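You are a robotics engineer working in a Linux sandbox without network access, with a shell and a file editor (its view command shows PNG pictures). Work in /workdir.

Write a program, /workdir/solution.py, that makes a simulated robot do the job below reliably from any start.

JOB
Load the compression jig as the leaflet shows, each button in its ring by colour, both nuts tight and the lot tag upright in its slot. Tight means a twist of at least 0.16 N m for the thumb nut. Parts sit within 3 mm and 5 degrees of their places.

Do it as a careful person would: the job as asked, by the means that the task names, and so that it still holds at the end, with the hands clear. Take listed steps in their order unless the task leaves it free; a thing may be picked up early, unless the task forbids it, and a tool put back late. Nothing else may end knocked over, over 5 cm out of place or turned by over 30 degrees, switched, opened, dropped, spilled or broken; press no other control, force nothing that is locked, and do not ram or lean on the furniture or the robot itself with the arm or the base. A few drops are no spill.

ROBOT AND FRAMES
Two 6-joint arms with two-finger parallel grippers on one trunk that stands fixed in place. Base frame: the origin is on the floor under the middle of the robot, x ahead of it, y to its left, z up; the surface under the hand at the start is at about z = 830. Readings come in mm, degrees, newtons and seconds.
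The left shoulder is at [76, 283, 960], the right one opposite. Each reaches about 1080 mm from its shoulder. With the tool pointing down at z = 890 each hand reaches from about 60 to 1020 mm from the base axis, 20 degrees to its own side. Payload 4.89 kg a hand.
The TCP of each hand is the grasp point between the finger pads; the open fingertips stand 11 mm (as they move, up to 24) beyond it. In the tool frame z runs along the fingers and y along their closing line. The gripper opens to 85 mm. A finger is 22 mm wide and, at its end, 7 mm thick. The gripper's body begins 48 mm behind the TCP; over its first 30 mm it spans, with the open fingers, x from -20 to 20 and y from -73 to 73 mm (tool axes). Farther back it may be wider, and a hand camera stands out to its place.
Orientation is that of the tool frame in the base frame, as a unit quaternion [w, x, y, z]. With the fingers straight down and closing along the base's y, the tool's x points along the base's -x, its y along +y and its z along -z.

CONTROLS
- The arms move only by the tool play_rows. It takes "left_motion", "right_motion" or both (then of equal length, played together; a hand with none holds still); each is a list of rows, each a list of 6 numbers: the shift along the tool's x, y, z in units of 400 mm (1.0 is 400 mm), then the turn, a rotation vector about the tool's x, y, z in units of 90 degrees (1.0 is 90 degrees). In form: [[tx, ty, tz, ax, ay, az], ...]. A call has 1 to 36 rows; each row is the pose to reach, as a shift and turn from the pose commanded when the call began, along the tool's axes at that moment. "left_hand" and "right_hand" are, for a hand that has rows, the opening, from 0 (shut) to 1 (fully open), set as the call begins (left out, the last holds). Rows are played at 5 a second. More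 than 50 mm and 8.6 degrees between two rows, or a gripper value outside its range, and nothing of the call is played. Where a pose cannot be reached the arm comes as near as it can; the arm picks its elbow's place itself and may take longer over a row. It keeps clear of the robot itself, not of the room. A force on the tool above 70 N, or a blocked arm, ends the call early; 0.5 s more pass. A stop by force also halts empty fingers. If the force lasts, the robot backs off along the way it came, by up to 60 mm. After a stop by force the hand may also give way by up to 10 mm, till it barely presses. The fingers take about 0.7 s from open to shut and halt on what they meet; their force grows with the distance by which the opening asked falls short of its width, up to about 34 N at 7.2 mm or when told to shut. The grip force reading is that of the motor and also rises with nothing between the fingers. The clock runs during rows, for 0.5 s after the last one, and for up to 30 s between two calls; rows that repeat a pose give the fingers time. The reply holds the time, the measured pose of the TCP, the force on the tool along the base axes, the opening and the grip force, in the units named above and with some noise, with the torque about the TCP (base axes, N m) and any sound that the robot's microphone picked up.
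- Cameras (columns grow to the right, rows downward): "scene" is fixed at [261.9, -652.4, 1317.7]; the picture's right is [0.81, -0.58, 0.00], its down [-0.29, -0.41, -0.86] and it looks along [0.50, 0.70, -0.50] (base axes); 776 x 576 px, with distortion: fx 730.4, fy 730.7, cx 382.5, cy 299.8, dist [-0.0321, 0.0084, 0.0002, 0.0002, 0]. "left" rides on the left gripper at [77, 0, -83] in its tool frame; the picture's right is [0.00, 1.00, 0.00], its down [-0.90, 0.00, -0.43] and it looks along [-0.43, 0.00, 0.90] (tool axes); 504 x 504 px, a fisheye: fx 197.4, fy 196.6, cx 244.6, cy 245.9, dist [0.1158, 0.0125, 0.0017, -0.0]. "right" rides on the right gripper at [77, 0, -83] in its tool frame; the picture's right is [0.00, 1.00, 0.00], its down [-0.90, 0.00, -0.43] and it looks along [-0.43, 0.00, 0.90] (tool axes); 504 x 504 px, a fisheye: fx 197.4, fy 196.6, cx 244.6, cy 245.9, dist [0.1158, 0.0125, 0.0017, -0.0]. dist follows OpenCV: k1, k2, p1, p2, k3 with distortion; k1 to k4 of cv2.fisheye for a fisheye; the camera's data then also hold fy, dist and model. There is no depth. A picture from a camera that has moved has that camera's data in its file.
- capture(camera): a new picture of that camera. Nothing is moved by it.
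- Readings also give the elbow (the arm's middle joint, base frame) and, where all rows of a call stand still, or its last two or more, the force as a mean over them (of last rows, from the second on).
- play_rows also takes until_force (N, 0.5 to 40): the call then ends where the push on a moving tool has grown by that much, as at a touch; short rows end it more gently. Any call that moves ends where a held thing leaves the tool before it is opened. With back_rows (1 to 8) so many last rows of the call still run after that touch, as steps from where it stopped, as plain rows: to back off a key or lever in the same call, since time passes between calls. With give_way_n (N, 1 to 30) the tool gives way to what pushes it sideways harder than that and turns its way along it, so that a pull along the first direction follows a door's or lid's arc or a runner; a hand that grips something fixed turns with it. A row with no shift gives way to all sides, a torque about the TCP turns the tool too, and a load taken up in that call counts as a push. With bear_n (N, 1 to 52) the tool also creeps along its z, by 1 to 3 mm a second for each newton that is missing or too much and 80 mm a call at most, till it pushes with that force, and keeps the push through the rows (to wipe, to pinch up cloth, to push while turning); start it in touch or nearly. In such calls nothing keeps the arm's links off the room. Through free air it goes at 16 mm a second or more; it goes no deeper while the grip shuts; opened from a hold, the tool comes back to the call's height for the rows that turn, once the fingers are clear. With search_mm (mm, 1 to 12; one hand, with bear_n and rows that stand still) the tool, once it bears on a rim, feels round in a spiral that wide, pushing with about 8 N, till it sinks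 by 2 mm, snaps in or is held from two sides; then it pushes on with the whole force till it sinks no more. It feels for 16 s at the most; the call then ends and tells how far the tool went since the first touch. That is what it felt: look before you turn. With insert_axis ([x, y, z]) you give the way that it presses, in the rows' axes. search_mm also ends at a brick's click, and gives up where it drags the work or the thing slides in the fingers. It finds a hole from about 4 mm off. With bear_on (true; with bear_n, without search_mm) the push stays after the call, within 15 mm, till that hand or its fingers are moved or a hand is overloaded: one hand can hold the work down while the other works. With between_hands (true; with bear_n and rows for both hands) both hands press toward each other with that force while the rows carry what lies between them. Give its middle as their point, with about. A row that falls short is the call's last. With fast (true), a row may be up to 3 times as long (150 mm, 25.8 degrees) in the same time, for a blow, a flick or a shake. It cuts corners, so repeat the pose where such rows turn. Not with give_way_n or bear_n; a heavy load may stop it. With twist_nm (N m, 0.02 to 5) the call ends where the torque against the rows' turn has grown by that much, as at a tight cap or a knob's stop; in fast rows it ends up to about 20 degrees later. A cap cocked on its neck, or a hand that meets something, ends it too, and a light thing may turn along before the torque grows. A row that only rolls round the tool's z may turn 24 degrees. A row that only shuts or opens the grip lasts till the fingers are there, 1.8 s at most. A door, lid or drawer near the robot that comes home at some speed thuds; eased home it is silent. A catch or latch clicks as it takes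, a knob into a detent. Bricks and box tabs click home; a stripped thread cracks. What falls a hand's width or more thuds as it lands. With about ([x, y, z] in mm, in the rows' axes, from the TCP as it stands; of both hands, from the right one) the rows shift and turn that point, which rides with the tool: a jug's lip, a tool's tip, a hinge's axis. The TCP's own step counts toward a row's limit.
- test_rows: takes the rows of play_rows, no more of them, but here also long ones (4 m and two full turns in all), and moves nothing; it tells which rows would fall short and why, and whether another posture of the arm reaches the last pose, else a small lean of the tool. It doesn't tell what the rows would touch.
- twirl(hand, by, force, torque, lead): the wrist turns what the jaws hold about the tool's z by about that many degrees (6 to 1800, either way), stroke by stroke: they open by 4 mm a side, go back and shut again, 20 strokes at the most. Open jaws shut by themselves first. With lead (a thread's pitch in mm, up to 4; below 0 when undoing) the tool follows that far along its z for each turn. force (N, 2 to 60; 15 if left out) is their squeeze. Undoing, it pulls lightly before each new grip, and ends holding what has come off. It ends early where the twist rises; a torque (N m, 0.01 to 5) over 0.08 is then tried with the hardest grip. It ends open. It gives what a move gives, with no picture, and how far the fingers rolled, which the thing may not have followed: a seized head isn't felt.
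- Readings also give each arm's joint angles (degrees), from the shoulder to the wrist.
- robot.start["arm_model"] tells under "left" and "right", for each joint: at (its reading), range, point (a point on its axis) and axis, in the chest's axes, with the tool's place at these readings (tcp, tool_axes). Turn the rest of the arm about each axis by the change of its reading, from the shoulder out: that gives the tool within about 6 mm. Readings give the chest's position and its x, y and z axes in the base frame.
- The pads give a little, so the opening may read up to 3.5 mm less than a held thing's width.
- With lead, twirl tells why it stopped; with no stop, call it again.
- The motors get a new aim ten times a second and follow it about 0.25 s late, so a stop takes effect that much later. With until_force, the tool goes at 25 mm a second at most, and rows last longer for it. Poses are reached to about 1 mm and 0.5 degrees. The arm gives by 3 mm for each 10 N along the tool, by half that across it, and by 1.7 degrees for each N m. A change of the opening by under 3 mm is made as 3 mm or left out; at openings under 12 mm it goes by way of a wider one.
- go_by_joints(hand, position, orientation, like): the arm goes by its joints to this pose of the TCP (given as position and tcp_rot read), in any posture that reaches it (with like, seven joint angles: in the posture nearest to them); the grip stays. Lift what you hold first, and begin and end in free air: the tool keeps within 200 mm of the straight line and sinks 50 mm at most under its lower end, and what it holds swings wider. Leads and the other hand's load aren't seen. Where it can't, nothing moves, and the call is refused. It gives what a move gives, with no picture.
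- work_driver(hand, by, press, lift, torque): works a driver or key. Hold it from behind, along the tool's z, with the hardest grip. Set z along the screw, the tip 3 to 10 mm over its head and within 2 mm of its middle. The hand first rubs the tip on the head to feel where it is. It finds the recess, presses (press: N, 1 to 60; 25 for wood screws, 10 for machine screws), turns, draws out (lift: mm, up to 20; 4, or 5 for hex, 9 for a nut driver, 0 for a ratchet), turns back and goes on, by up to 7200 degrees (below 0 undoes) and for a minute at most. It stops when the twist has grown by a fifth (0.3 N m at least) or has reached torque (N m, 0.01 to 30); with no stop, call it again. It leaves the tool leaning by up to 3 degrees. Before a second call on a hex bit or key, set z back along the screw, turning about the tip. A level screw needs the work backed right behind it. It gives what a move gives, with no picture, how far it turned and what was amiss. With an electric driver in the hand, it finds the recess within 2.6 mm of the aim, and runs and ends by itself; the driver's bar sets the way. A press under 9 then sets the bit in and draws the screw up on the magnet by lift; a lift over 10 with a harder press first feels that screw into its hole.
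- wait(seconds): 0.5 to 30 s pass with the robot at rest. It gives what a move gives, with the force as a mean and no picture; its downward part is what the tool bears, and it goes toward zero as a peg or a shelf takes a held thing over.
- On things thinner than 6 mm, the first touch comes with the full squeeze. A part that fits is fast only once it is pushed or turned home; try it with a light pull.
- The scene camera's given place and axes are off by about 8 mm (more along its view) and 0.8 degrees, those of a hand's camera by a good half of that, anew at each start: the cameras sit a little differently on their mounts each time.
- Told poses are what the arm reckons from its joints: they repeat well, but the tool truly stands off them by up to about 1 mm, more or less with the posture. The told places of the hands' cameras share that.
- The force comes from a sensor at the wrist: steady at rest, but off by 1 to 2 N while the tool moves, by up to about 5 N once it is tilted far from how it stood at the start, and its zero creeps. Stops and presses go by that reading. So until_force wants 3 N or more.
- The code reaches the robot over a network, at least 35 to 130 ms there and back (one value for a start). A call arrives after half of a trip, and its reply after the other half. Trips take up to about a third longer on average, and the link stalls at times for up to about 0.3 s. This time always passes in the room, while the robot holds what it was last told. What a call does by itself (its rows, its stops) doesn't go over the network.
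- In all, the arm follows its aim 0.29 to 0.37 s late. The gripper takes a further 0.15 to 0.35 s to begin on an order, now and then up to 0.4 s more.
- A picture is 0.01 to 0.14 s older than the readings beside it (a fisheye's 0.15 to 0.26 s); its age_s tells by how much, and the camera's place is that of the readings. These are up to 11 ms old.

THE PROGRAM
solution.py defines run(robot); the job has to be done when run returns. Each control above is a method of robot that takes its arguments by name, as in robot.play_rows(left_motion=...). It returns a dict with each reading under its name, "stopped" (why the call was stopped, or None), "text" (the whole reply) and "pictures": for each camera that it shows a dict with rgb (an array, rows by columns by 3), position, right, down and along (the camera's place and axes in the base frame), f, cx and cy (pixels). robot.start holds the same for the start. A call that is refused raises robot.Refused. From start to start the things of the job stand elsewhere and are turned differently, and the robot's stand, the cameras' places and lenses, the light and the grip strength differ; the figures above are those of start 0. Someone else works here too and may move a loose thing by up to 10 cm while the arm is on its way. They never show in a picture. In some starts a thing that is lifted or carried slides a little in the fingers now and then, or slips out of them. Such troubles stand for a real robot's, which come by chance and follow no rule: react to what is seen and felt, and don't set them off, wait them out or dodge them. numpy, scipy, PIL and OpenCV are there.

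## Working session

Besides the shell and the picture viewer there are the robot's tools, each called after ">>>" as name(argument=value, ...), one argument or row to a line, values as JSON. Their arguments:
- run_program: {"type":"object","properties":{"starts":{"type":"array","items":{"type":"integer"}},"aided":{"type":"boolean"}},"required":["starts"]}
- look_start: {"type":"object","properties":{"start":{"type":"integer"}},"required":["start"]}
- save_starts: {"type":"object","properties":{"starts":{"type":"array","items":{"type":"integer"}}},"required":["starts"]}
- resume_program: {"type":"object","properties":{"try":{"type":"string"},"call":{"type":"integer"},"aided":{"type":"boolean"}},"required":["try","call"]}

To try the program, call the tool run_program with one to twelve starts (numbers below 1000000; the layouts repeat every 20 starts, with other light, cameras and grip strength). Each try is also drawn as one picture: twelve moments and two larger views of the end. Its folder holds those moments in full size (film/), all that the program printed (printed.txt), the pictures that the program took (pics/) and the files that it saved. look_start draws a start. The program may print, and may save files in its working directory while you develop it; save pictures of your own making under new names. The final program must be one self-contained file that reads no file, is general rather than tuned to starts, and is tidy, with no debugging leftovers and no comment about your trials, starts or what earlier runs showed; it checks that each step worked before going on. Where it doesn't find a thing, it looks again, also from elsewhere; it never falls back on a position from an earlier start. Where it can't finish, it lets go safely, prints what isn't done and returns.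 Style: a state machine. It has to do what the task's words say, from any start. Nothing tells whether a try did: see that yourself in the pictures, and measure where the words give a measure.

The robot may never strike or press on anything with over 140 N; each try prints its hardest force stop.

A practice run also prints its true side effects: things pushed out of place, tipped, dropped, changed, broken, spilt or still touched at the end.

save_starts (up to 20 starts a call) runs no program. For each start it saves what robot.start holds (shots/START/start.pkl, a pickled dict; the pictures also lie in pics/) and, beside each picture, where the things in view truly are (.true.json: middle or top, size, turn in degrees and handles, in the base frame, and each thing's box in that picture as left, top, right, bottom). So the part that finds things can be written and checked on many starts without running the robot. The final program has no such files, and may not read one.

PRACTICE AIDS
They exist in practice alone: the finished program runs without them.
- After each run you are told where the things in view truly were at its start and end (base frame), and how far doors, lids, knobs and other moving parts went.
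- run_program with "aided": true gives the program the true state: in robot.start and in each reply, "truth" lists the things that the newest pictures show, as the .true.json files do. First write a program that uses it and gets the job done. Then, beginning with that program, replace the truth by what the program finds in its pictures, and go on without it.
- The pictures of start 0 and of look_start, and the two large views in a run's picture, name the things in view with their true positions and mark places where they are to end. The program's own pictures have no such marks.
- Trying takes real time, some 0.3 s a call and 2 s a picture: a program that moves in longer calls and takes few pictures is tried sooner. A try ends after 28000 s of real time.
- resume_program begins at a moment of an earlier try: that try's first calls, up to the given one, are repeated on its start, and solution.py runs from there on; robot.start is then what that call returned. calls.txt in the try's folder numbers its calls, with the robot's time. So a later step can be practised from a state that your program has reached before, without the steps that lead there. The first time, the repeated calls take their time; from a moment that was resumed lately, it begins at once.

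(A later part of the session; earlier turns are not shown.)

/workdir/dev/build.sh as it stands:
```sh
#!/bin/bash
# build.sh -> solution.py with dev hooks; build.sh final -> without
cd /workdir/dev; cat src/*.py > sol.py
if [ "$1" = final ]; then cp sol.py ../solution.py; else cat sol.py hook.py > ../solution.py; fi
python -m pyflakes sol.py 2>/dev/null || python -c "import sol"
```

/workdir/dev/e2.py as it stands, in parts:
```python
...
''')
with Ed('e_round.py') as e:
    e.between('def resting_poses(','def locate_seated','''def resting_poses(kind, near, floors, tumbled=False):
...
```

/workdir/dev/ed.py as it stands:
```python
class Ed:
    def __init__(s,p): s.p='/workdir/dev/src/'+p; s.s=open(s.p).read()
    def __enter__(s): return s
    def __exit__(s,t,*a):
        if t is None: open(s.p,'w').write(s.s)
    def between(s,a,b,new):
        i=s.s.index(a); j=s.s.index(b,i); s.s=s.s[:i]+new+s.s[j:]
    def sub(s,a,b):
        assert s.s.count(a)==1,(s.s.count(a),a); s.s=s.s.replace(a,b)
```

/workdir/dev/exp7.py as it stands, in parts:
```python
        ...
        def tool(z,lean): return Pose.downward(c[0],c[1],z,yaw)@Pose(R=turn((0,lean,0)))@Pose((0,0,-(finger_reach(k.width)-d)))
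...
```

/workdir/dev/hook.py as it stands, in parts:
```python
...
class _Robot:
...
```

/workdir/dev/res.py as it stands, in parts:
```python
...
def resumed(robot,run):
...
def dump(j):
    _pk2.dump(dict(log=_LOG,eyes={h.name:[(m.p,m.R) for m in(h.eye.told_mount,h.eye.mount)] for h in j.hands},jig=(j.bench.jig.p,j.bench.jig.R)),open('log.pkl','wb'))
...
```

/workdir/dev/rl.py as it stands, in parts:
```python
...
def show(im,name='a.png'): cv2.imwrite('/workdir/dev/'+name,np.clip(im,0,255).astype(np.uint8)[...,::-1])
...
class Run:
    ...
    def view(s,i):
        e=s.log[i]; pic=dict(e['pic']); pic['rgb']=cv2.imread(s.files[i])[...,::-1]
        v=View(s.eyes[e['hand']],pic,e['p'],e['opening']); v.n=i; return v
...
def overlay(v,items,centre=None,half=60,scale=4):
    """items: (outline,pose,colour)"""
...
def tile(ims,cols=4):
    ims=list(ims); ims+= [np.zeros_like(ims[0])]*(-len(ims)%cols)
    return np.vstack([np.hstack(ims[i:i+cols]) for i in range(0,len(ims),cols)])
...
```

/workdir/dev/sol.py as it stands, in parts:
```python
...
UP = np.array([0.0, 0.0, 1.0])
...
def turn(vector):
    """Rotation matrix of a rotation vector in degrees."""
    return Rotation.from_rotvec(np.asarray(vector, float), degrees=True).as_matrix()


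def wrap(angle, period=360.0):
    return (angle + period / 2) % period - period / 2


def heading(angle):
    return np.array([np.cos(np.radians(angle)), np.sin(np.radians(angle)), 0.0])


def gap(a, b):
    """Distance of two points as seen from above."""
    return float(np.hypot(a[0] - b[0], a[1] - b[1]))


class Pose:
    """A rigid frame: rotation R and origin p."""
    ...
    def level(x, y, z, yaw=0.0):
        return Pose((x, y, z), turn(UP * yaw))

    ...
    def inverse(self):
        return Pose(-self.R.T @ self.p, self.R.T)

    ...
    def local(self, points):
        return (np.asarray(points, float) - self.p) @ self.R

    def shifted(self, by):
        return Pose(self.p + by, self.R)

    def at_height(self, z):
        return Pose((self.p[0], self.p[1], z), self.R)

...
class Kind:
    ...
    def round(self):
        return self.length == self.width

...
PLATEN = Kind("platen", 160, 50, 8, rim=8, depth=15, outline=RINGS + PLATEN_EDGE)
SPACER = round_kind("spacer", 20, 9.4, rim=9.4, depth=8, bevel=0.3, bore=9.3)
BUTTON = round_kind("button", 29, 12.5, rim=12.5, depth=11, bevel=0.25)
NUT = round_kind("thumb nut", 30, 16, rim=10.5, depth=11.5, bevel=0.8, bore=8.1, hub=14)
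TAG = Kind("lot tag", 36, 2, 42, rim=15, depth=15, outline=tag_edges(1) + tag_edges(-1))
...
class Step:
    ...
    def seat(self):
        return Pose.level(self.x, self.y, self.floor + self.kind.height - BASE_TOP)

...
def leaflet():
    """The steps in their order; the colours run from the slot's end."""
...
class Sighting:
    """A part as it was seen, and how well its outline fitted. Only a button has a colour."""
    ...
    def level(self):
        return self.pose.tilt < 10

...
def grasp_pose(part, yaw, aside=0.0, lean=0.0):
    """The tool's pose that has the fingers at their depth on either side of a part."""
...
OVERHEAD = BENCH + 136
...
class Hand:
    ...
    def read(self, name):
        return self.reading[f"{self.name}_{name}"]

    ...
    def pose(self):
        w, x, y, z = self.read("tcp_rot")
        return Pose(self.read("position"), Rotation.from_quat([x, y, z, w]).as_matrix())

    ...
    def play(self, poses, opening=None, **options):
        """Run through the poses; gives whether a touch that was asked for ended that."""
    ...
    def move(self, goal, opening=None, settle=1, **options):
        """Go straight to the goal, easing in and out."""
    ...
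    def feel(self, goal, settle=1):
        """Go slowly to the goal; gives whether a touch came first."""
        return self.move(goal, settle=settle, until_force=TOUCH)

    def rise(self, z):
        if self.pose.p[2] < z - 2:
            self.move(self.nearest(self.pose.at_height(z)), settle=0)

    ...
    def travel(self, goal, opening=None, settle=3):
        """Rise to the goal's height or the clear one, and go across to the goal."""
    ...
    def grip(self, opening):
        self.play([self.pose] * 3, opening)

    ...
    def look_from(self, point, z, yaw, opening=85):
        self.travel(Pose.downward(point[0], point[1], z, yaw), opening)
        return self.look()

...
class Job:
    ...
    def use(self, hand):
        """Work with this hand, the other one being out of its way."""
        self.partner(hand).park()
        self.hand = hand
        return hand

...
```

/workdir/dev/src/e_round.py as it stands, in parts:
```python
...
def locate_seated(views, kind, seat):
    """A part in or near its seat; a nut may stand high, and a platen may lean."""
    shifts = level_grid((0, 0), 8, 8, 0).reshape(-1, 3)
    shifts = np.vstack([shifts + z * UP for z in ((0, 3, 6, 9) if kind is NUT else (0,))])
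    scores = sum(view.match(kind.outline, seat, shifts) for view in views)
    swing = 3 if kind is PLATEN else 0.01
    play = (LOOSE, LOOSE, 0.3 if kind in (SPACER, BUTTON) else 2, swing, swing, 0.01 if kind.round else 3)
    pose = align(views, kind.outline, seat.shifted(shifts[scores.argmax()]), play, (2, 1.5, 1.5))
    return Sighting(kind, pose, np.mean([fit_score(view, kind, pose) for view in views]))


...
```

View /workdir/dev/a.png

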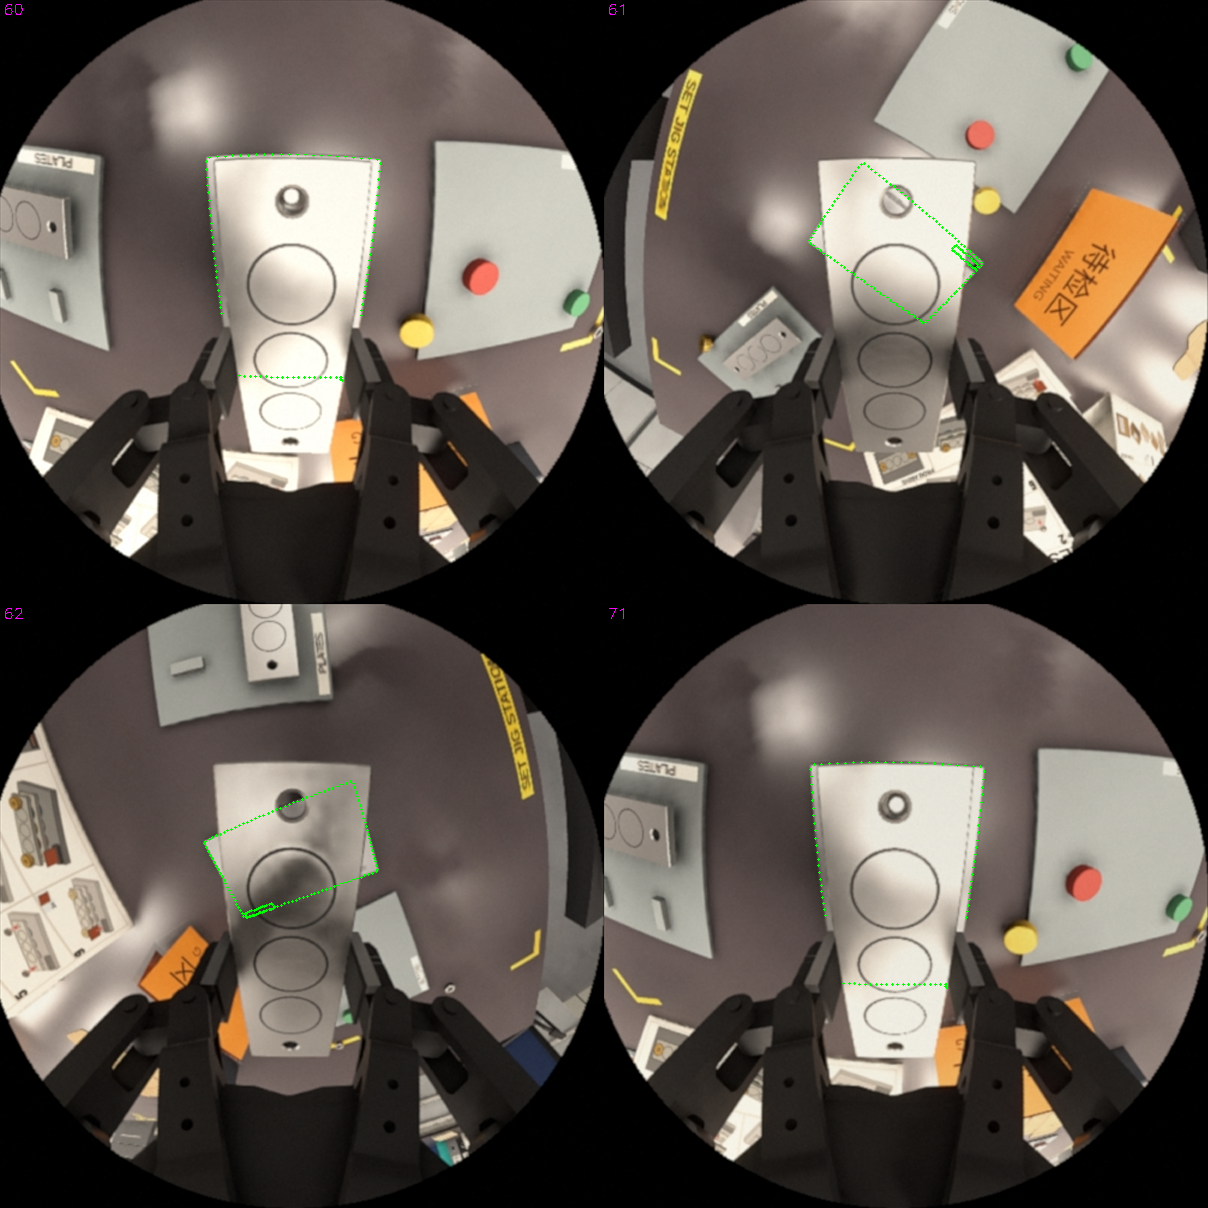

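```bash
cd /workdir; for r in 020 021 039; do cat runs/${r}_*/trace.txt; done | awk '/^==/{st=$2" "$3; if($3=="[pink"||$3=="[white"||$3=="[blue"||$3=="[red"||$3=="[yellow"||$3=="[green") st=$2" button"} /^    jig /{n[st]++; if(!(st in m)||$3<m[st]) m[st]=$3; if($2=="False") f[st]++} END{for(k in n) print k,n[k],"min",m[k],"false",f[k]+0}'; for s in 50 57; do echo "#### $s"; awk '/== FIND \[lot tag/{f=1} f{print}' runs/039_start$s/trace.txt | cut -c1-170 | grep -v "NEXT"; done
```

```text
CHECK [lot 15 min 0.64 false 0
CARRY [spacer 61 min 0.83 false 0
CARRY [lot 16 min 0.79 false 0
CHECK button 89 min 0.89 false 0
CHECK [platen 29 min 0.81 false 0
CHECK [thumb 27 min 0.81 false 0
CARRY button 103 min 0.87 false 0
CARRY [platen 33 min 0.00 false 3
CARRY [thumb 28 min 0.78 false 0
#### 50
== FIND [lot tag at -62 mm, 0 mm over the base] view 119 cpu 124
   422 play_ r [ 813.1 -248.3  966.2] w 85.2 F [ 0.  -0.2 -0.4]   
   424 play_ r [ 812.5 -247.   966.5] w 85.2 F [ 0.  -0.8 -1.2]   
    identify_tag -> lot tag  [ 813.  -246.2  872.5] tilt 0 yaw -1.0 s 0.58
== PICK [lot tag at -62 mm, 0 mm over the base] view 121 cpu 124
   426 play_ r [ 808.4 -246.1  965.5] w 16.5 F [-0.7  0.2 -1.9]   
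   427 play_ r [ 808.8 -246.   888.1] w 16.5 F [-0.7 -0.1 -1.2] {'until_force': 4.0}  
   428 play_ r [ 808.9 -246.   888.1] w 2.5 F [-0.5  0.2 -1.4]   
   429 play_ r [ 808.5 -246.4  967.7] w 2.5 F [-1.1 -0.2 -1.9]   
  held [-2.4  0.   8.8] tilt 12.2
== CARRY [lot tag at -62 mm, 0 mm over the base] view 121 cpu 124
   430 play_ r [733.9 157.4 969. ] w 2.5 F [-0.1 -1.2 -1.2]   
    jig True 0.87 [780. 100.] -90.06 truth [([734.0, 161.0, 940.0], 0)]
  held [-2.4  0.   8.8] tilt 12.2
== FIT [lot tag at -62 mm, 0 mm over the base] view 122 cpu 124
   432 play_ r [734.4 158.4 968. ] w 2.5 F [ 0.2 -1.2 -0.8]   
   433 play_ r [733.8 157.6 909.7] w 2.5 F [-0.3 -0.7  0.7] {'until_force': 4.0}  TOUCH
   434 play_ r [734.1 157.8 909.6] w 2.5 F [-0.6 -0.7  6.9] {'bear_n': 8}  
   435 play_ r [734.1 157.8 909.6] w 2.5 F [-0.7 -0.7  5.5]   
   436 play_ r [734.1 157.7 909.7] w 2.5 F [ 0.  -0.9  1.2] {'until_force': 4.0}  TOUCH
   437 play_ r [734.3 157.5 898. ] w 2.5 F [ 0.2 -0.5  0.2] {'bear_n': 8, 'search_mm': 4}  stopped in row 2 (right hand): it sank and bears again, or is held from two sid
   438 play_ r [734.2 157.6 898. ] w 2.5 F [ 0.4 -0.7  0.5] {'until_force': 4.0}  TOUCH
   439 play_ r [734.2 157.6 898. ] w 12.8 F [-0.3 -1.3 -0.6]   
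   440 play_ r [734.7 157.6 965.7] w 12.8 F [ 0.  -1.2 -0.9]   
== CHECK [lot tag at -62 mm, 0 mm over the base] view 122 cpu 124
   441 play_ r [732.2 160.4 966. ] w 85.2 F [ 0.1 -0.6 -0.1]   
   443 play_ r [732.4 160.8 965.9] w 85.2 F [-0.4 -1.1 -0.8]   
    jig True 0.83 [779.7 100.1] -89.99 truth []
    locate_seated -> lot tag  [733.6 159.6 881.1] tilt 0 yaw -90.8 s 0.57
== FIND [lot tag at -62 mm, 0 mm over the base] view 124 cpu 124
   445 play_ r [ 432.8 -401.  1082. ] w 85.2 F [ 0.3 -0.9 -1. ]   
   446 play_ l [733.5 158.7 965.5] w 85.2 F [-0.1  0.2 -0.1]   
   448 play_ l [733.8 159.7 966.5] w 85.2 F [-0.1 -0.4 -0.4]   
    identify_tag -> lot tag  [734.2 161.  882.7] tilt 0 yaw 90.0 s 0.59
== PICK [lot tag at -62 mm, 0 mm over the base] view 126 cpu 124
   450 play_ l [734.4 160.7 965.8] w 15.5 F [ 0.3 -0.9 -0.3]   
   451 play_ l [733.9 160.9 899.8] w 15.5 F [-0.2 -0.9  0.4] {'until_force': 4.0}  
   452 play_ l [733.9 161.2 898.5] w 2.5 F [ 0.6 -1.   0. ]   
   453 play_ l [734.1 161.8 969.3] w 2.5 F [ 0.5 -0.6 -1.1]   
  held [-0.1  0.   9.6] tilt 0.2
== CARRY [lot tag at -62 mm, 0 mm over the base] view 126 cpu 124
   454 play_ l [734.2 162.  968.1] w 2.5 F [-0.3 -0.7 -0.9]   
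    jig True 0.81 [779.7 100.1] -89.99 truth [([734.0, 162.0, 939.0], 0)]
  held [-0.1  0.   9.6] tilt 0.2
== FIT [lot tag at -62 mm, 0 mm over the base] view 127 cpu 124
   456 play_ l [732.8 161.5 969.1] w 2.5 F [ 0.3 -1.  -0.8]   
   457 play_ l [734.1 161.6 898.2] w 2.5 F [ 0.4 -0.8  0.8] {'until_force': 4.0}  TOUCH
   458 play_ l [734.  161.6 898.2] w 12.8 F [ 0.1 -0.6 -0.3]   
   459 play_ l [733.7 162.1 966.1] w 12.8 F [ 0.  -0.9 -0.7]   
== CHECK [lot tag at -62 mm, 0 mm over the base] view 127 cpu 124
   460 play_ l [733.5 162.1 965.8] w 12.8 F [ 0.  -0.6 -0.4]   
   461 play_ l [734.4 162.  966.4] w 85.2 F [ 0.3 -0.2 -0.3]   
   463 play_ l [733.7 162.1 965.5] w 85.2 F [ 0.  -0.3 -0.4]   
    jig True 0.96 [779.4 100.3] -90.08 truth []
    locate_seated -> lot tag  [734.2 164.8 883.4] tilt 0 yaw -90.5 s 0.62
== FIND [lot tag at -62 mm, 0 mm over the base] view 129 cpu 124
   465 play_ l [734.2 164.7 966.5] w 85.2 F [ 0.2 -0.7  0.1]   
   467 play_ l [733.9 164.6 965.7] w 85.2 F [ 0.3 -0.7 -0.5]   
    identify_tag -> lot tag  [734.2 162.2 882.7] tilt 0 yaw -90.2 s 0.61
== PICK [lot tag at -62 mm, 0 mm over the base] view 131 cpu 125
   469 play_ l [734.  163.1 965.8] w 16.0 F [ 0.7 -0.8 -0.5]   
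   470 play_ l [733.9 161.7 901.7] w 16.0 F [-0.1 -0.8  0.4] {'until_force': 4.0}  TOUCH
!! SETBACK something is in the way of the fingers
== RECOVER [lot tag at -62 mm, 0 mm over the base] view 131 cpu 125
   471 play_ l [733.9 161.6 965.8] w 16.0 F [ 0.3 -0.9 -0.5]   
== FIND [lot tag at -62 mm, 0 mm over the base] view 131 cpu 125
   472 play_ l [734.4 162.7 965.8] w 85.2 F [ 0.2 -0.8 -0.6]   
   474 play_ l [734.6 162.  966.6] w 85.2 F [ 0.2 -0.7 -0.5]   
    identify_tag -> lot tag  [734.1 162.3 882.7] tilt 0 yaw -90.3 s 0.57
== PICK [lot tag at -62 mm, 0 mm over the base] view 133 cpu 125
   476 play_ l [733.4 157.2 966.2] w 15.5 F [ 0.2 -0.9 -0.9]   
   477 play_ l [733.7 157.3 898.1] w 15.5 F [-0.9 -0.6 -0.5] {'until_force': 4.0}  
   478 play_ l [733.9 156.9 898.2] w 2.5 F [-1.4 -1.9  1.9]   
   479 play_ l [734.4 157.7 967.8] w 2.5 F [ 0.4 -0.3 -1.3]   
  held [-3.2  0.   8.8] tilt 12.1
== CARRY [lot tag at -62 mm, 0 mm over the base] view 133 cpu 125
   480 play_ l [734.  162.8 967.7] w 2.5 F [ 0.3 -0.6 -0.8]   
   481 play_ l [733.7 166.7 967.6] w 2.5 F [ 0.3 -0.2 -0.1]   
    jig True 1.00 [779.4 100.3] -90.08 truth [([734.0, 162.0, 938.0], 0)]
  held [-3.2  0.   8.8] tilt 12.1
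== FIT [lot tag at -62 mm, 0 mm over the base] view 134 cpu 125
   483 play_ l [733.4 168.1 967.6] w 2.5 F [ 0.1 -0.6 -0.1]   
   484 play_ l [733.9 167.5 898.3] w 2.5 F [ 0.4 -0.8  1.5] {'until_force': 4.0}  TOUCH
   485 play_ l [733.9 167.5 898.3] w 12.8 F [ 0.  -0.5  0.5]   
   486 play_ l [733.4 167.4 966.3] w 12.8 F [ 0.  -0.4 -0.8]   
== CHECK [lot tag at -62 mm, 0 mm over the base] view 134 cpu 125
   487 play_ l [733.4 164.4 965.9] w 12.8 F [ 0.6 -0.8 -0.4]   
   488 play_ l [733.8 162.5 965.5] w 85.2 F [ 0.2 -0.8 -0.2]   
   490 play_ l [733.4 162.5 966.5] w 85.2 F [ 0.3 -0.7 -0.1]   
    jig True 0.80 [779.7 100.1] -90.11 truth []
    locate_seated -> lot tag  [733.7 163.1 882.3] tilt 0 yaw -90.0 s 0.66
== FINISH [lot tag at -62 mm, 0 mm over the base] view 136 cpu 125
   492 play_ l [ 430.5  401.  1078.5] w 85.2 F [ 0.7 -0.4 -0.7]   
END cpu 125
#### 57
== FIND [lot tag at -62 mm, 0 mm over the base] view 118 cpu 104
   413 play_ r [ 617.1 -324.6  966.4] w 85.2 F [-1.2  0.5  0.7]   
   415 play_ r [ 617.9 -323.9  966.4] w 85.2 F [-0.2 -0.3  0.6]   
    identify_tag -> lot tag  [ 615.8 -325.5  872. ] tilt 0 yaw -22.2 s 0.61
== PICK [lot tag at -62 mm, 0 mm over the base] view 120 cpu 104
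   417 play_ r [ 616.4 -325.4  966.2] w 15.9 F [0.  0.4 0.6]   
   418 play_ r [ 615.7 -325.9  887.6] w 15.9 F [-0.5  0.9  1.5] {'until_force': 4.0}  
   419 play_ r [ 615.8 -325.7  887.6] w 2.4 F [0.4 0.4 1.3]   
   420 play_ r [ 615.5 -326.1  967.3] w 2.4 F [-0.4  0.1  0.4]   
  held [0.  0.  8.1] tilt 0.2
== CARRY [lot tag at -62 mm, 0 mm over the base] view 120 cpu 104
   421 play_ r [755.5 107.  967.5] w 2.4 F [-0.8 -0.1  0.6]   
    jig True 0.87 [687.7  70.2] 171.93 truth [([755.0, 107.0, 930.0], 1)]
  held [0.  0.  8.1] tilt 0.2
== FIT [lot tag at -62 mm, 0 mm over the base] view 121 cpu 104
   423 play_ r [755.7 107.  967.5] w 2.4 F [-1.2  0.7  1.1]   
   424 play_ r [755.8 106.8 906.9] w 2.4 F [-1.2 -0.3  2. ] {'until_force': 4.0}  TOUCH
   425 play_ r [756.1 106.9 906.6] w 2.4 F [-0.2 -0.5  6.5] {'bear_n': 8}  
   426 play_ r [756.3 106.9 906.7] w 2.4 F [-0.7 -0.8  4.8]   
   427 play_ r [756.3 106.9 906.8] w 2.4 F [-1.1 -0.5  2.1] {'until_force': 4.0}  TOUCH
   428 play_ r [755.2 106.2 905.6] w 2.4 F [0.9 0.1 9.2] {'bear_n': 8, 'search_mm': 4}  
   429 play_ r [755.  106.  905.7] w 2.4 F [-0.5  0.3  1.7] {'until_force': 4.0}  TOUCH
   430 play_ r [754.9 106.  905.6] w 2.4 F [1.1 0.7 7.8] {'bear_n': 8}  
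   431 play_ r [754.9 106.3 905.6] w 2.4 F [ 2.  -0.4  6.1]   
   432 play_ r [754.9 106.1 905.7] w 2.4 F [-0.3  0.3  1.9] {'until_force': 4.0}  TOUCH
!! SETBACK the part stops 8 mm over its seat and 1 mm beside it
== RECOVER [lot tag at -62 mm, 0 mm over the base] view 121 cpu 104
   433 play_ r [754.9 106.  905.7] w 2.4 F [2.2 1.1 0.7]   
   434 play_ r [754.  106.4 966. ] w 2.4 F [-0.7  0.1  0.7]   
== CARRY [lot tag at -62 mm, 0 mm over the base] view 121 cpu 104
   435 play_ r [756.  107.  967.6] w 2.4 F [-0.7 -0.1  0.7]   
    jig True 0.86 [687.7  70.2] 171.93 truth [([756.0, 107.0, 931.0], 0)]
  held [0.  0.  8.1] tilt 0.2
== FIT [lot tag at -62 mm, 0 mm over the base] view 122 cpu 104
   437 play_ r [756.  107.  967.6] w 2.4 F [-0.4 -0.1  0.5]   
   438 play_ r [755.3 106.8 905.9] w 2.4 F [-0.2  0.3  1.5] {'until_force': 4.0}  TOUCH
   439 play_ r [755.4 107.  905.8] w 2.4 F [-0.5  0.1  6.9] {'bear_n': 8}  
   440 play_ r [755.4 107.  905.8] w 2.4 F [-0.4  0.1  5.2]   
   441 play_ r [755.2 107.  905.8] w 2.4 F [0.  0.2 2.1] {'until_force': 4.0}  TOUCH
   442 play_ r [757.8 109.  904.8] w 2.8 F [-12.4  -5.8  10.1] {'bear_n': 8, 'search_mm': 4}  
   443 play_ r [757.8 108.5 905. ] w 2.8 F [-3.6 -2.3  2.9] {'until_force': 4.0}  TOUCH
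   444 play_ r [757.  108.2 904.7] w 2.4 F [-2.2 -1.2  7.7] {'bear_n': 8}  
   445 play_ r [757.2 108.4 904.8] w 2.4 F [-2.8 -2.9  5.3]   
   446 play_ r [757.  108.1 904.8] w 2.4 F [-0.9 -0.6  1.4] {'until_force': 4.0}  TOUCH
   447 play_ r [757.8 109.  904.9] w 12.8 F [-0.8  0.1  0.8]   
   448 play_ r [757.  108.9 965.4] w 12.8 F [-0.2 -0.1  0.2]   
== CHECK [lot tag at -62 mm, 0 mm over the base] view 122 cpu 104
   449 play_ r [756.4 107.3 966.2] w 84.8 F [ 0.1 -0.6  0.4]   
   451 play_ r [755.4 107.  966.3] w 84.8 F [-1.2 -0.8  0.7]   
    jig True 0.81 [688.3  70. ] 171.88 truth []
    locate_seated -> lot tag  [757.1 106.8 883.8] tilt 0 yaw 171.8 s 0.80
== FINISH [lot tag at -62 mm, 0 mm over the base] view 124 cpu 104
   453 play_ r [ 428.8 -399.  1079.6] w 84.8 F [0.1 0.6 0.3]   
END cpu 104
```

```bash
cd /workdir/dev; cat > t10.py <<'E'
# tag CHECK views vs truth
from rl import *
for d in sorted(sum([glob.glob('/workdir/runs/%s*'%p) for p in ['019','020','021','036','039']],[])):
    r=Run(d); idx=[i for i,e in enumerate(r.log) if e['state']=='check' and any(t['name']=='lot tag' and gap(t['centre'],e['p'])<10 for t in e['truth'] or [])]
    for a in range(0,len(idx)-1,2):
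        V=[r.view(i) for i in idx[a:a+2]]; seat=r.jig@leaflet()[-1].seat
        t=[t for t in r.log[idx[a+1]]['truth'] if t['name']=='lot tag'][0]
        s=locate_seated(V,TAG,seat)
        print(d[-11:],[round(v.tool.yaw-wrap(r.jig.yaw,180)) for v in V],seat.local(s.pose.p).round(1),'s %.2f'%s.score,'truth',seat.local(t['centre']).round(1),t['tilt'])
E
python3 t10.py; python3 - <<'E'
from ed import Ed
with Ed('e_round.py') as e:
    e.sub("0.3 if kind in (SPACER, BUTTON) else 2","2 if kind in (PLATEN, NUT) else 0.3")
E
./build.sh; echo; python3 t10.py
```

```text
019_start22 [-31, 48] [0.2 0.7 0.8] s 0.60 truth [ -0.5   0.3 -21. ] 0
019_start46 [-50, -130] [-0.5 -0.4 -0.8] s 0.56 truth [ -0.7  -0.7 -21. ] 0
019_start53 [23, -57] [ 0.4 -0.1  1.1] s 0.72 truth [  0.3  -0.  -21. ] 0
020_start47 [-130, -50] [-0.8  0.1  2.2] s 0.64 truth [  0.6  -0.  -21. ] 0
020_start52 [-48, -128] [0.6 0.  1.4] s 0.61 truth [  1.   -0.3 -21. ] 0
020_start55 [130, 50] [-0.   0.4  1.6] s 0.60 truth [  0.4   0.5 -21. ] 0
020_start66 [130, 50] [1.1 0.8 0.5] s 0.66 truth [  2.    1.6 -21. ] 0
021_start43 [-27, 53] [0.5 0.1 0.9] s 0.63 truth [ -0.1  -0.1 -21. ] 0
021_start44 [30, -50] [ 0.6 -0.5  1.1] s 0.54 truth [  0.5  -0.5 -21. ] 0
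021_start48 [-18, -97] [ 0.2  2.  -0.4] s 0.57 truth [  0.4  -0.9 -21. ] 0
021_start48 [-18, -97] [-0.4 -0.7 -0.6] s 0.67 truth [ -1.   -0.6 -21. ] 0
036_start42 [-24, 25] [ 1.4 -0.5  2. ] s 0.74 truth [  0.3  -0.8 -21. ] 0
039_start49 [25, -25] [0.  0.7 2.3] s 0.81 truth [ -0.4   0.6 -21. ] 0
039_start50 [-25, 25] [ 2.4 -0.1 -1.2] s 0.57 truth [  1.2   0.2 -21. ] 0
039_start50 [-155, -205] [0.9 0.4 0.9] s 0.68 truth [  0.2   0.2 -21. ] 0
039_start50 [-25, 26] [-1.  -0.1 -0.2] s 0.66 truth [  0.2  -0.8 -21. ] 3
039_start51 [-25, 25] [2.1 0.  1.6] s 0.76 truth [  1.1  -0.5 -21. ] 0
039_start54 [25, -25] [1.4 0.4 0.4] s 0.76 truth [ -0.1   0.5 -21. ] 0
039_start57 [-25, 25] [-0.9 -0.2  1.3] s 0.80 truth [ -0.8  -0.3 -21. ] 0

019_start22 [-31, 48] [0.2 0.6 0.5] s 0.60 truth [ -0.5   0.3 -21. ] 0
019_start46 [-50, -130] [-0.5 -0.6 -0.2] s 0.55 truth [ -0.7  -0.7 -21. ] 0
019_start53 [23, -57] [ 0.4 -0.1  0.6] s 0.71 truth [  0.3  -0.  -21. ] 0
020_start47 [-130, -50] [-0.7  0.6  0.5] s 0.59 truth [  0.6  -0.  -21. ] 0
020_start52 [-48, -128] [ 0.7 -0.3  0.3] s 0.60 truth [  1.   -0.3 -21. ] 0
020_start55 [130, 50] [-0.1  0.8  0.5] s 0.58 truth [  0.4   0.5 -21. ] 0
020_start66 [130, 50] [1.1 1.  0.2] s 0.66 truth [  2.    1.6 -21. ] 0
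021_start43 [-27, 53] [0.5 0.1 0.6] s 0.63 truth [ -0.1  -0.1 -21. ] 0
021_start44 [30, -50] [ 0.5 -0.5  0.4] s 0.54 truth [  0.5  -0.5 -21. ] 0
021_start48 [-18, -97] [ 0.2  2.1 -0.1] s 0.57 truth [  0.4  -0.9 -21. ] 0
021_start48 [-18, -97] [-0.4 -0.5 -0.2] s 0.65 truth [ -1.   -0.6 -21. ] 0
036_start42 [-24, 25] [ 1.3 -0.5  0.9] s 0.73 truth [  0.3  -0.8 -21. ] 0
039_start49 [25, -25] [-49.6   0.3   0.9] s -0.06 truth [ -0.4   0.6 -21. ] 0
039_start50 [-25, 25] [1.8 0.2 0.1] s 0.56 truth [  1.2   0.2 -21. ] 0
039_start50 [-155, -205] [0.8 0.4 0.4] s 0.67 truth [  0.2   0.2 -21. ] 0
039_start50 [-25, 26] [-1.3 -0.1 -0.1] s 0.64 truth [  0.2  -0.8 -21. ] 3
039_start51 [-25, 25] [2.1 0.  0.7] s 0.75 truth [  1.1  -0.5 -21. ] 0
039_start54 [25, -25] [1.4 0.3 0.2] s 0.76 truth [ -0.1   0.5 -21. ] 0
039_start57 [-25, 25] [ 2.5 -0.2  0.6] s 0.72 truth [ -0.8  -0.3 -21. ] 0
```

```bash
cd /workdir/dev; cat > t8.py <<'E'
from rl import *
R=Run('039_start50')
ims=[]
seat=R.jig@leaflet()[-1].seat
for i in (127,128,131,132,134,135):
    v=R.view(i)
    print(i,[t for t in R.log[i]['truth'] if t['name'] in('lot tag','compression jig')])
    ims.append(overlay(v,[(TAG.outline,seat,(0,255,0))],seat.p-UP*15,45,4))
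show(tile(ims,3))
E
python3 t8.py
```

```text
127 [{'name': 'compression jig', 'centre': [780.0, 100.0, 865.0], 'size': [180.0, 110.0, 71.0], 'yaw': -90.0, 'tilt': 0, 'foot_top_z': [830.0, 901.0]}, {'name': 'lot tag', 'centre': [734.0, 162.0, 869.0], 'size': [36.0, 2.0, 42.0], 'yaw': 90.0, 'tilt': 0, 'foot_top_z': [848.0, 890.0]}]
128 [{'name': 'compression jig', 'centre': [780.0, 100.0, 865.0], 'size': [180.0, 110.0, 71.0], 'yaw': -90.0, 'tilt': 0, 'foot_top_z': [830.0, 901.0]}, {'name': 'lot tag', 'centre': [734.0, 162.0, 869.0], 'size': [36.0, 2.0, 42.0], 'yaw': 90.0, 'tilt': 0, 'foot_top_z': [848.0, 890.0]}]
131 [{'name': 'compression jig', 'centre': [780.0, 100.0, 865.0], 'size': [180.0, 110.0, 71.0], 'yaw': -90.0, 'tilt': 0, 'foot_top_z': [830.0, 901.0]}, {'name': 'lot tag', 'centre': [734.0, 162.0, 869.0], 'size': [36.0, 2.0, 42.0], 'yaw': 90.0, 'tilt': 0, 'foot_top_z': [848.0, 890.0]}]
132 [{'name': 'compression jig', 'centre': [780.0, 100.0, 865.0], 'size': [180.0, 110.0, 71.0], 'yaw': -90.0, 'tilt': 0, 'foot_top_z': [830.0, 901.0]}, {'name': 'lot tag', 'centre': [734.0, 162.0, 869.0], 'size': [36.0, 2.0, 42.0], 'yaw': 90.0, 'tilt': 0, 'foot_top_z': [848.0, 890.0]}]
134 [{'name': 'compression jig', 'centre': [780.0, 100.0, 865.0], 'size': [180.0, 110.0, 71.0], 'yaw': -90.0, 'tilt': 0, 'foot_top_z': [830.0, 901.0]}, {'name': 'lot tag', 'centre': [733.0, 162.0, 869.0], 'size': [36.0, 2.0, 42.0], 'yaw': -90.0, 'tilt': 3, 'foot_top_z': [848.0, 890.0]}]
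135 [{'name': 'compression jig', 'centre': [780.0, 100.0, 865.0], 'size': [180.0, 110.0, 71.0], 'yaw': -90.0, 'tilt': 0, 'foot_top_z': [830.0, 901.0]}, {'name': 'lot tag', 'centre': [733.0, 162.0, 869.0], 'size': [36.0, 2.0, 42.0], 'yaw': -90.0, 'tilt': 3, 'foot_top_z': [848.0, 890.0]}]
```

View /workdir/dev/a.png

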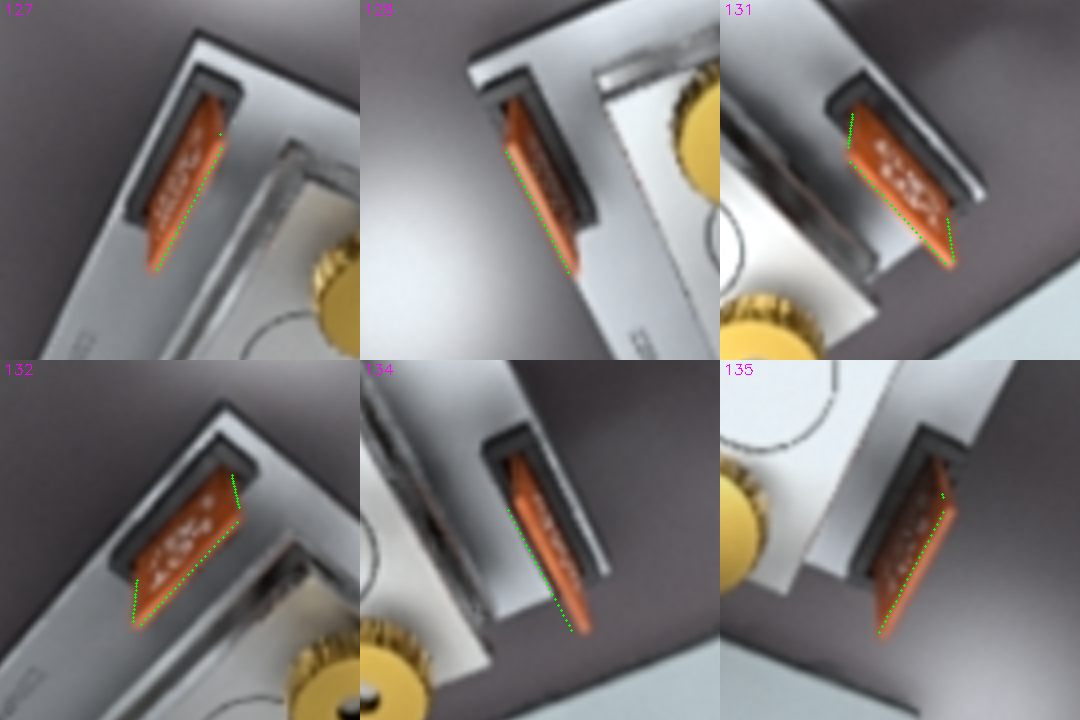

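```bash
cd /workdir/dev; ls exp*.py; for n in 029 032 033; do ls ../runs/${n}_start48 | tr '\n' ' '; echo; python3 - <<E
from rl import *
try:
    r=Run('$n')
    for i,e in enumerate(r.log):
        v=r.view(i); print(i,e['state'],v.tool.p.round(1),round(v.tool.yaw),[(t['centre'],t['tilt']) for t in e['truth'] or [] if t['name']=='lot tag'])
    print(r.jig and (r.jig.p,r.jig.yaw))
except Exception as x: print('ERR',x)
E
done 2>&1 | head -70; cat res.py; cat mk.sh
```

```text
exp1.py
exp2.py
exp5.py
exp6.py
exp7.py
exp8.py
exp9.py
calls.txt film film.png pics printed.txt solution.py trace.txt 
ERR [Errno 2] No such file or directory: '/workdir/runs/029_start48/log.pkl'
calls.txt film film.png log.pkl pics printed.txt solution.py trace.txt 
0 peek [475.  335.2 967.7] 0 [([836.0, -299.0, 859.0], 0)]
(array([707.51,  97.11, 848.  ]), 57.535992857794476)
calls.txt film film.png log.pkl pics printed.txt solution.py trace.txt 
0 peek [475.6 335.1 967.1] 0 [([836.0, -299.0, 859.0], 0)]
1 peek [475.4 335.2 966. ] 0 [([836.0, -299.0, 859.0], 0)]
2 ('search', 'steel spacer', [477.0, 336.0, 840.0], 90, -97.0) [ 425.5  327.1 1009.6] 90 [([836.0, -299.0, 859.0], 0)]
3 ('search', 'steel spacer', [477.0, 336.0, 840.0], 90, -97.0) [ 525.1  327.6 1009.8] 90 [([836.0, -299.0, 859.0], 0)]
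4 ('search', 'steel spacer', [477.0, 336.0, 840.0], 90, -97.0) [ 525.8  337.1 1009.7] 0 [([836.0, -299.0, 859.0], 0)]
5 ('search', 'steel spacer', [477.0, 336.0, 840.0], 90, -97.0) [ 525.7  347.3 1010.3] -90 [([836.0, -299.0, 859.0], 0)]
6 ('search', 'steel spacer', [477.0, 336.0, 840.0], 90, -97.0) [ 425.4  348.  1009.8] -90 [([836.0, -299.0, 859.0], 0)]
7 ('close', 'steel spacer', [477.0, 336.0, 840.0], 90, -97.0) [477.3 335.6 965.6] -90 [([836.0, -299.0, 859.0], 0)]
8 ('close', 'steel spacer', [477.0, 336.0, 840.0], 90, -97.0) [477.1 335.8 965.8] -30 [([836.0, -299.0, 859.0], 0)]
9 ('close', 'steel spacer', [477.0, 336.0, 840.0], 90, -97.0) [476.5 336.2 966.3] 30 [([836.0, -299.0, 859.0], 0)]
10 ('close', 'steel spacer', [477.0, 336.0, 840.0], 90, -97.0) [476.8 336.3 966.5] 90 [([836.0, -299.0, 859.0], 0)]
11 peek [532.6 206.7 965.7] 0 [([836.0, -299.0, 859.0], 0)]
(array([707.51,  97.11, 848.  ]), 57.535992857794476)

# ===== resume helper (dev) =====
import pickle as _pk2
def resumed(robot,run):
    D=_pk2.load(open('/workdir/runs/%s/log.pkl'%run,'rb')); n=int(run.split('start')[-1])
    S=_pk2.load(open('/workdir/shots/%d/start.pkl'%(n%20),'rb'))
    now=dict(robot.start); robot.start=S
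    j=Job(robot); robot.start=now
    r=robot.wait(seconds=0.5)
    for h in j.hands:
        h.reading=r; h.eye.told_mount,h.eye.mount=[Pose(*m) for m in D['eyes'][h.name]]; h.eye.calibrated=True
    j.bench.jig=Pose(*D['jig'])
    return j
def truth(robot,hand,name):
    c=robot.capture(camera=hand.name)
    return [(t['centre'],t['tilt'],t['yaw']) for t in c['truth'] if name in t['name']]
def dump(j):
    _pk2.dump(dict(log=_LOG,eyes={h.name:[(m.p,m.R) for m in(h.eye.told_mount,h.eye.mount)] for h in j.hands},jig=(j.bench.jig.p,j.bench.jig.R)),open('log.pkl','wb'))
def rl_survey(j,run):
    import glob,os
    d='/workdir/runs/'+run; D=_pk2.load(open(d+'/log.pkl','rb')); log=D['log']
    files=sorted([f for f in glob.glob(d+'/pics/*.png') if not os.path.basename(f).startswith('000_')],key=lambda f:int(os.path.basename(f).split('_')[0])); files=files[len(files)-len(log):]
    eyes={h.name:h.eye for h in j.hands}
    for e,f in zip(log,files):
        if e['state']=='survey' and e['p'][2]>1030: j.bench.views.append(View(eyes[e['hand']],dict(e['pic'],rgb=cv2.imread(f)[...,::-1]),e['p'],e['opening']))
    T=__import__('json').load(open('/workdir/shots/%d/pics/000_scene.true.json'%(int(run.split('start')[-1])%20)))['things']
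    xs=[t['centre'][0] for t in T]; j.bench.front,j.bench.back=min(xs),max(xs)
#!/bin/bash
# mk.sh RUN TODO LOST [exp] : resume solution
cd /workdir/dev; ./build.sh; (cat sol.py hook.py res.py; echo "RUN='$1'; TODO=$2; LOST=$3"; cat ${4:-exp8.py}) > ../solution.py
```

```bash
cd /workdir/dev; cat exp8.py; tail -3 ../runs/039_start49/calls.txt; tail -22 ../runs/039_start49/trace.txt | cut -c1-150; grep -A12 "TIGHTEN" ../runs/039_start49/trace.txt | cut -c1-220
```

```text
def run(robot):
    R=_Robot(robot); j=resumed(R,RUN); _S['job']=j
    r=rl_survey(j,RUN)
    j.bench.done=[s for i,s in enumerate(j.steps) if i not in TODO]
    j.lost_at=LOST and np.array(LOST)
    j.visits[None,State.SURVEY]=0
    j.survey=lambda: State.NEXT
    try: j.run()
    finally: _p('END cpu %.0f'%_tm.process_time()); dump(j)
340 1072.9 s play_rows
341 1073.0 s capture
342 1077.9 s play_rows
   329 play_ r [ 701.4 -251.   889. ] w 15.6 F [ 0.3  0.2 -0.3] {'until_force': 4.0}  
   330 play_ r [ 701.5 -250.9  889. ] w 2.4 F [ 0.3  1.  -0.3]   
   331 play_ r [ 701.3 -251.   968. ] w 2.4 F [-0.2 -0.2 -0.9]   
  held [-0.2  0.   9.2] tilt 0.2
== CARRY [lot tag at -62 mm, 0 mm over the base] view 92 cpu 65
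   332 play_ r [680.8 143.1 966.7] w 2.4 F [ 0.4 -0.2 -0.8]   
    jig True 0.94 [728.4  82.7] -87.86 truth [([681.0, 143.0, 937.0], 0)]
  held [-0.2  0.   9.2] tilt 0.2
== FIT [lot tag at -62 mm, 0 mm over the base] view 93 cpu 65
   334 play_ r [679.7 142.8 968.6] w 2.4 F [ 0.5  0.5 -1.1]   
   335 play_ r [680.3 143.2 898.7] w 2.4 F [-0.1 -0.1  0.9] {'until_force': 4.0}  TOUCH
   336 play_ r [680.4 143.2 898.6] w 12.8 F [ 0.4  0.1 -0.2]   
   337 play_ r [680.4 143.4 965.7] w 12.8 F [ 0.1 -0.3 -0.7]   
== CHECK [lot tag at -62 mm, 0 mm over the base] view 93 cpu 65
   338 play_ r [680.4 143.4 966.7] w 85.2 F [ 0.3  0.1 -1. ]   
   340 play_ r [679.9 142.4 965.9] w 85.2 F [-0.1  0.4 -0.4]   
    jig True 0.88 [727.8  83.4] -87.83 truth []
    locate_seated -> lot tag  [680.1 143.6 884.8] tilt 0 yaw -87.6 s 0.81
== NEXT [lot tag at -62 mm, 0 mm over the base] view 95 cpu 65
== FINISH [lot tag at -62 mm, 0 mm over the base] view 95 cpu 65
   342 play_ r [ 429.9 -399.3 1080.5] w 85.2 F [-0.3  0.5 -0.2]   
END cpu 65
== TIGHTEN [thumb nut at -66 mm, 41 mm over the base] view 83 cpu 64
   288 twirl r [725.4 148.9 922.8] w 44.9 F [-0.3 -0.1  0. ]  720.0 
   289 play_ r [725.7 148.8 922.6] w 44.9 F [-0.7  0.2  0.1]   
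   290 twirl r [725.7 148.9 920.2] w 44.9 F [-0.6 -0.2 -0.4]  720.0 
   291 play_ r [725.7 148.8 920.2] w 44.9 F [-0.3 -0.1 -0.6]   
   292 twirl r [725.6 148.6 918.3] w 44.9 F [-0.3  0.5 -0.1]  604.0 the twist at the wrist rose to the torque asked for
   293 play_ r [726.  148.6 966.1] w 44.9 F [-0.7  0.3 -0.4]   
== CHECK [thumb nut at -66 mm, 41 mm over the base] view 83 cpu 64
   294 play_ r [725.8 148.5 965.6] w 84.8 F [-0.8  0.3 -0.2]   
   296 play_ r [725.6 148.7 966.4] w 84.8 F [-0.3  0.2 -0.3]   
    jig True 0.92 [728.3  82.9] -87.98 truth []
    locate_seated -> thumb nut  [725.5 148.8 900.6] tilt 0 yaw -88.0 s 0.65
== NEXT [thumb nut at -66 mm, 41 mm over the base] view 85 cpu 64
--
== TIGHTEN [thumb nut at +66 mm, 41 mm over the base] view 88 cpu 65
   314 twirl r [730.9  17.  922.7] w 44.4 F [-0.5  0.1 -0.3]  720.0 
   315 play_ r [730.5  17.1 922.9] w 44.4 F [-0.5  0.1 -0.6]   
   316 twirl r [730.6  16.9 921.1] w 44.4 F [-0.1  0.4  0.1]  720.0 
   317 play_ r [730.7  17.  921.1] w 44.4 F [-0.2  0.4 -0.2]   
   318 twirl r [730.2  17.7 918.4] w 44.4 F [ 0.1 -0.2 -1. ]  614.0 the twist at the wrist rose to the torque asked for
   319 play_ r [730.1  17.7 965.7] w 44.4 F [-0.1  0.2 -1.3]   
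== CHECK [thumb nut at +66 mm, 41 mm over the base] view 88 cpu 65
   320 play_ r [730.6  16.8 966.7] w 85.2 F [ 0.4  0.2 -0.5]   
   322 play_ r [730.5  17.1 966. ] w 85.2 F [-0.1  0.1 -0.7]   
    jig True 0.89 [728.4  82.7] -87.86 truth []
    locate_seated -> thumb nut  [730.3  16.7 901. ] tilt 0 yaw -87.9 s 0.57
== NEXT [thumb nut at +66 mm, 41 mm over the base] view 90 cpu 65
```

```bash
cd /workdir/dev; python3 - <<'E'
from ed import Ed
with Ed('e_round.py') as e:
    e.sub("2 if kind in (PLATEN, NUT) else 0.3","0.3 if kind in (SPACER, BUTTON) else 2")
E
cat > exp10.py <<'E'
def run(robot):
    R=_Robot(robot); j=resumed(R,RUN); _S['job']=j
    h=j.use(j.hands[1]); jig=j.bench.jig; seat=jig@j.steps[-1].seat
    try:
        for k in (12,13):
            s=jig@j.steps[k].seat
            g=grasp_pose(Sighting(NUT,s,1),wrap(jig.yaw,180)+ (80 if wrap(jig.yaw,180)<0 else -80)*0)
            h.travel(g.at_height(OVERHEAD),44); h.feel(g); h.grip(0); p0=h.pose
            out=[]
            for a in (1,2,3,4,5,6,8,10):
                h.play([p0@Pose.level(0,0,0,a)]*3); m=h.read('moment')[2]
                out.append((round(wrap(h.pose.yaw-p0.yaw),1),m))
                if abs(m)>0.33: break
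            print('nut',k,h.opening,out)
            h.play([p0]*2); h.grip(44); h.rise(OVERHEAD)
        yaw=wrap(jig.yaw,180)
        for lean in (None,3,-3,5,-5,8,-8,0):
            if lean is not None:
                g=grasp_pose(Sighting(TAG,seat.shifted(2*UP),1),yaw)
                h.travel(g.at_height(OVERHEAD),14); h.feel(g); h.grip(0)
                piv=Pose(seat.p-36*UP)
                h.move(g.shifted(2*UP))
                g2=piv@Pose(R=turn(heading(yaw)*lean))@piv.inverse()@g
                h.move(g2.shifted(2*UP),settle=2); h.feel(g2.shifted(-2*UP)); h.grip(12); h.move(h.pose@Pose((0,0,-25))); h.rise(OVERHEAD)
            _S['state']=('lean',lean)
            for d in (-25,0,25,50,90):
                h.look_from(seat.p,OVERHEAD,yaw+d*(1 if yaw<0 else -1))
            print(lean,[(t['centre'],t['tilt']) for t in _S['truth'] if t['name']=='lot tag'])
    finally: dump(j)
E
./mk.sh 039_start49 "[]" None exp10.py
```

```text
(no output)
```

>>> resume_program(
  try="039_start49",
  call=342,
  aided=true,
)

```text
start 49: the program ran to its end; ended at 1339 s after 164 calls; force stops 0; side effects: none; picture: runs/040_start49/film.png
truly, at the start (base frame, mm): compression jig middle [728.0, 83.0, 865.0], turned -88.0 degrees; steel spacer middle [616.0, 189.0, 835.0], turned -77.0 degrees; steel spacer middle [630.0, 108.0, 835.0], turned -55.0 degrees; test button middle [774.0, 338.0, 844.0], turned 127.0 degrees; test button middle [720.0, 340.0, 844.0], turned -94.0 degrees; test button middle [559.0, 385.0, 836.0], turned -133.0 degrees; platen middle [604.0, -126.0, 850.0], turned -90.0 degrees; steel spacer middle [818.0, 284.0, 835.0], turned -96.0 degrees; steel spacer middle [475.0, 157.0, 835.0], turned -145.0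 degrees; test button middle [698.0, 275.0, 844.0], turned -90.0 degrees; test button middle [774.0, 277.0, 844.0], turned -176.0 degrees; test button middle [670.0, 537.0, 836.0], turned -16.0 degrees; platen middle [692.0, -125.0, 850.0], turned -90.0 degrees; lot tag middle [701.0, -250.0, 859.0], turned 0.0 degrees; thumb nut middle [481.0, -170.0, 838.0], turned -95.0 degrees; thumb nut middle [742.0, -343.0, 838.0], turned 30.0 degrees
truly, at the end (base frame, mm): compression jig middle [728.0, 83.0, 865.0], turned -88.0 degrees; steel spacer middle [726.0, 148.0, 873.0], turned 167.0 degrees; steel spacer middle [731.0, 17.0, 873.0], turned -163.0 degrees; test button middle [727.0, 119.0, 854.0], turned 106.0 degrees; test button middle [728.0, 83.0, 854.0], turned 178.0 degrees; test button middle [729.0, 47.0, 854.0], turned 129.0 degrees; platen middle [728.0, 83.0, 885.0], turned -88.0 degrees; steel spacer middle [726.0, 149.0, 853.0], turned 176.0 degrees; steel spacer middle [731.0, 18.0, 853.0], turned 77.0 degrees; test button middle [727.0, 118.0, 875.0], turned -168.0 degrees; test button middle [729.0, 83.0, 875.0], turned 176.0 degrees; test button middle [730.0, 47.0, 875.0], turned -83.0 degrees; platen middle [729.0, 83.0, 864.0], turned -88.0 degrees; lot tag middle [679.0, 143.0, 869.0], turned -88.0 degrees; thumb nut middle [725.0, 149.0, 898.0], turned -155.0 degrees; thumb nut middle [730.0, 17.0, 898.0], turned 15.0 degrees
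nut 12 29.6 [(-0.2, 0.41)]
nut 13 29.2 [(-0.5, 0.09), (-2.4, 0.06), (-2.7, 0.05), (-4.1, 0.11), (-4.8, 0.17), (-5.9, 0.22), (-7.9, 0.42)]
None [([680.0, 144.0, 869.0], 0)]
3 [([680.0, 144.0, 869.0], 0)]
-3 [([679.0, 143.0, 869.0], 0)]
5 [([678.0, 143.0, 869.0], 6)]
-5 [([682.0, 143.0, 869.0], 7)]
8 [([678.0, 143.0, 869.0], 7)]
-8 [([682.0, 143.0, 869.0], 7)]
0 [([679.0, 143.0, 869.0], 0)]
```

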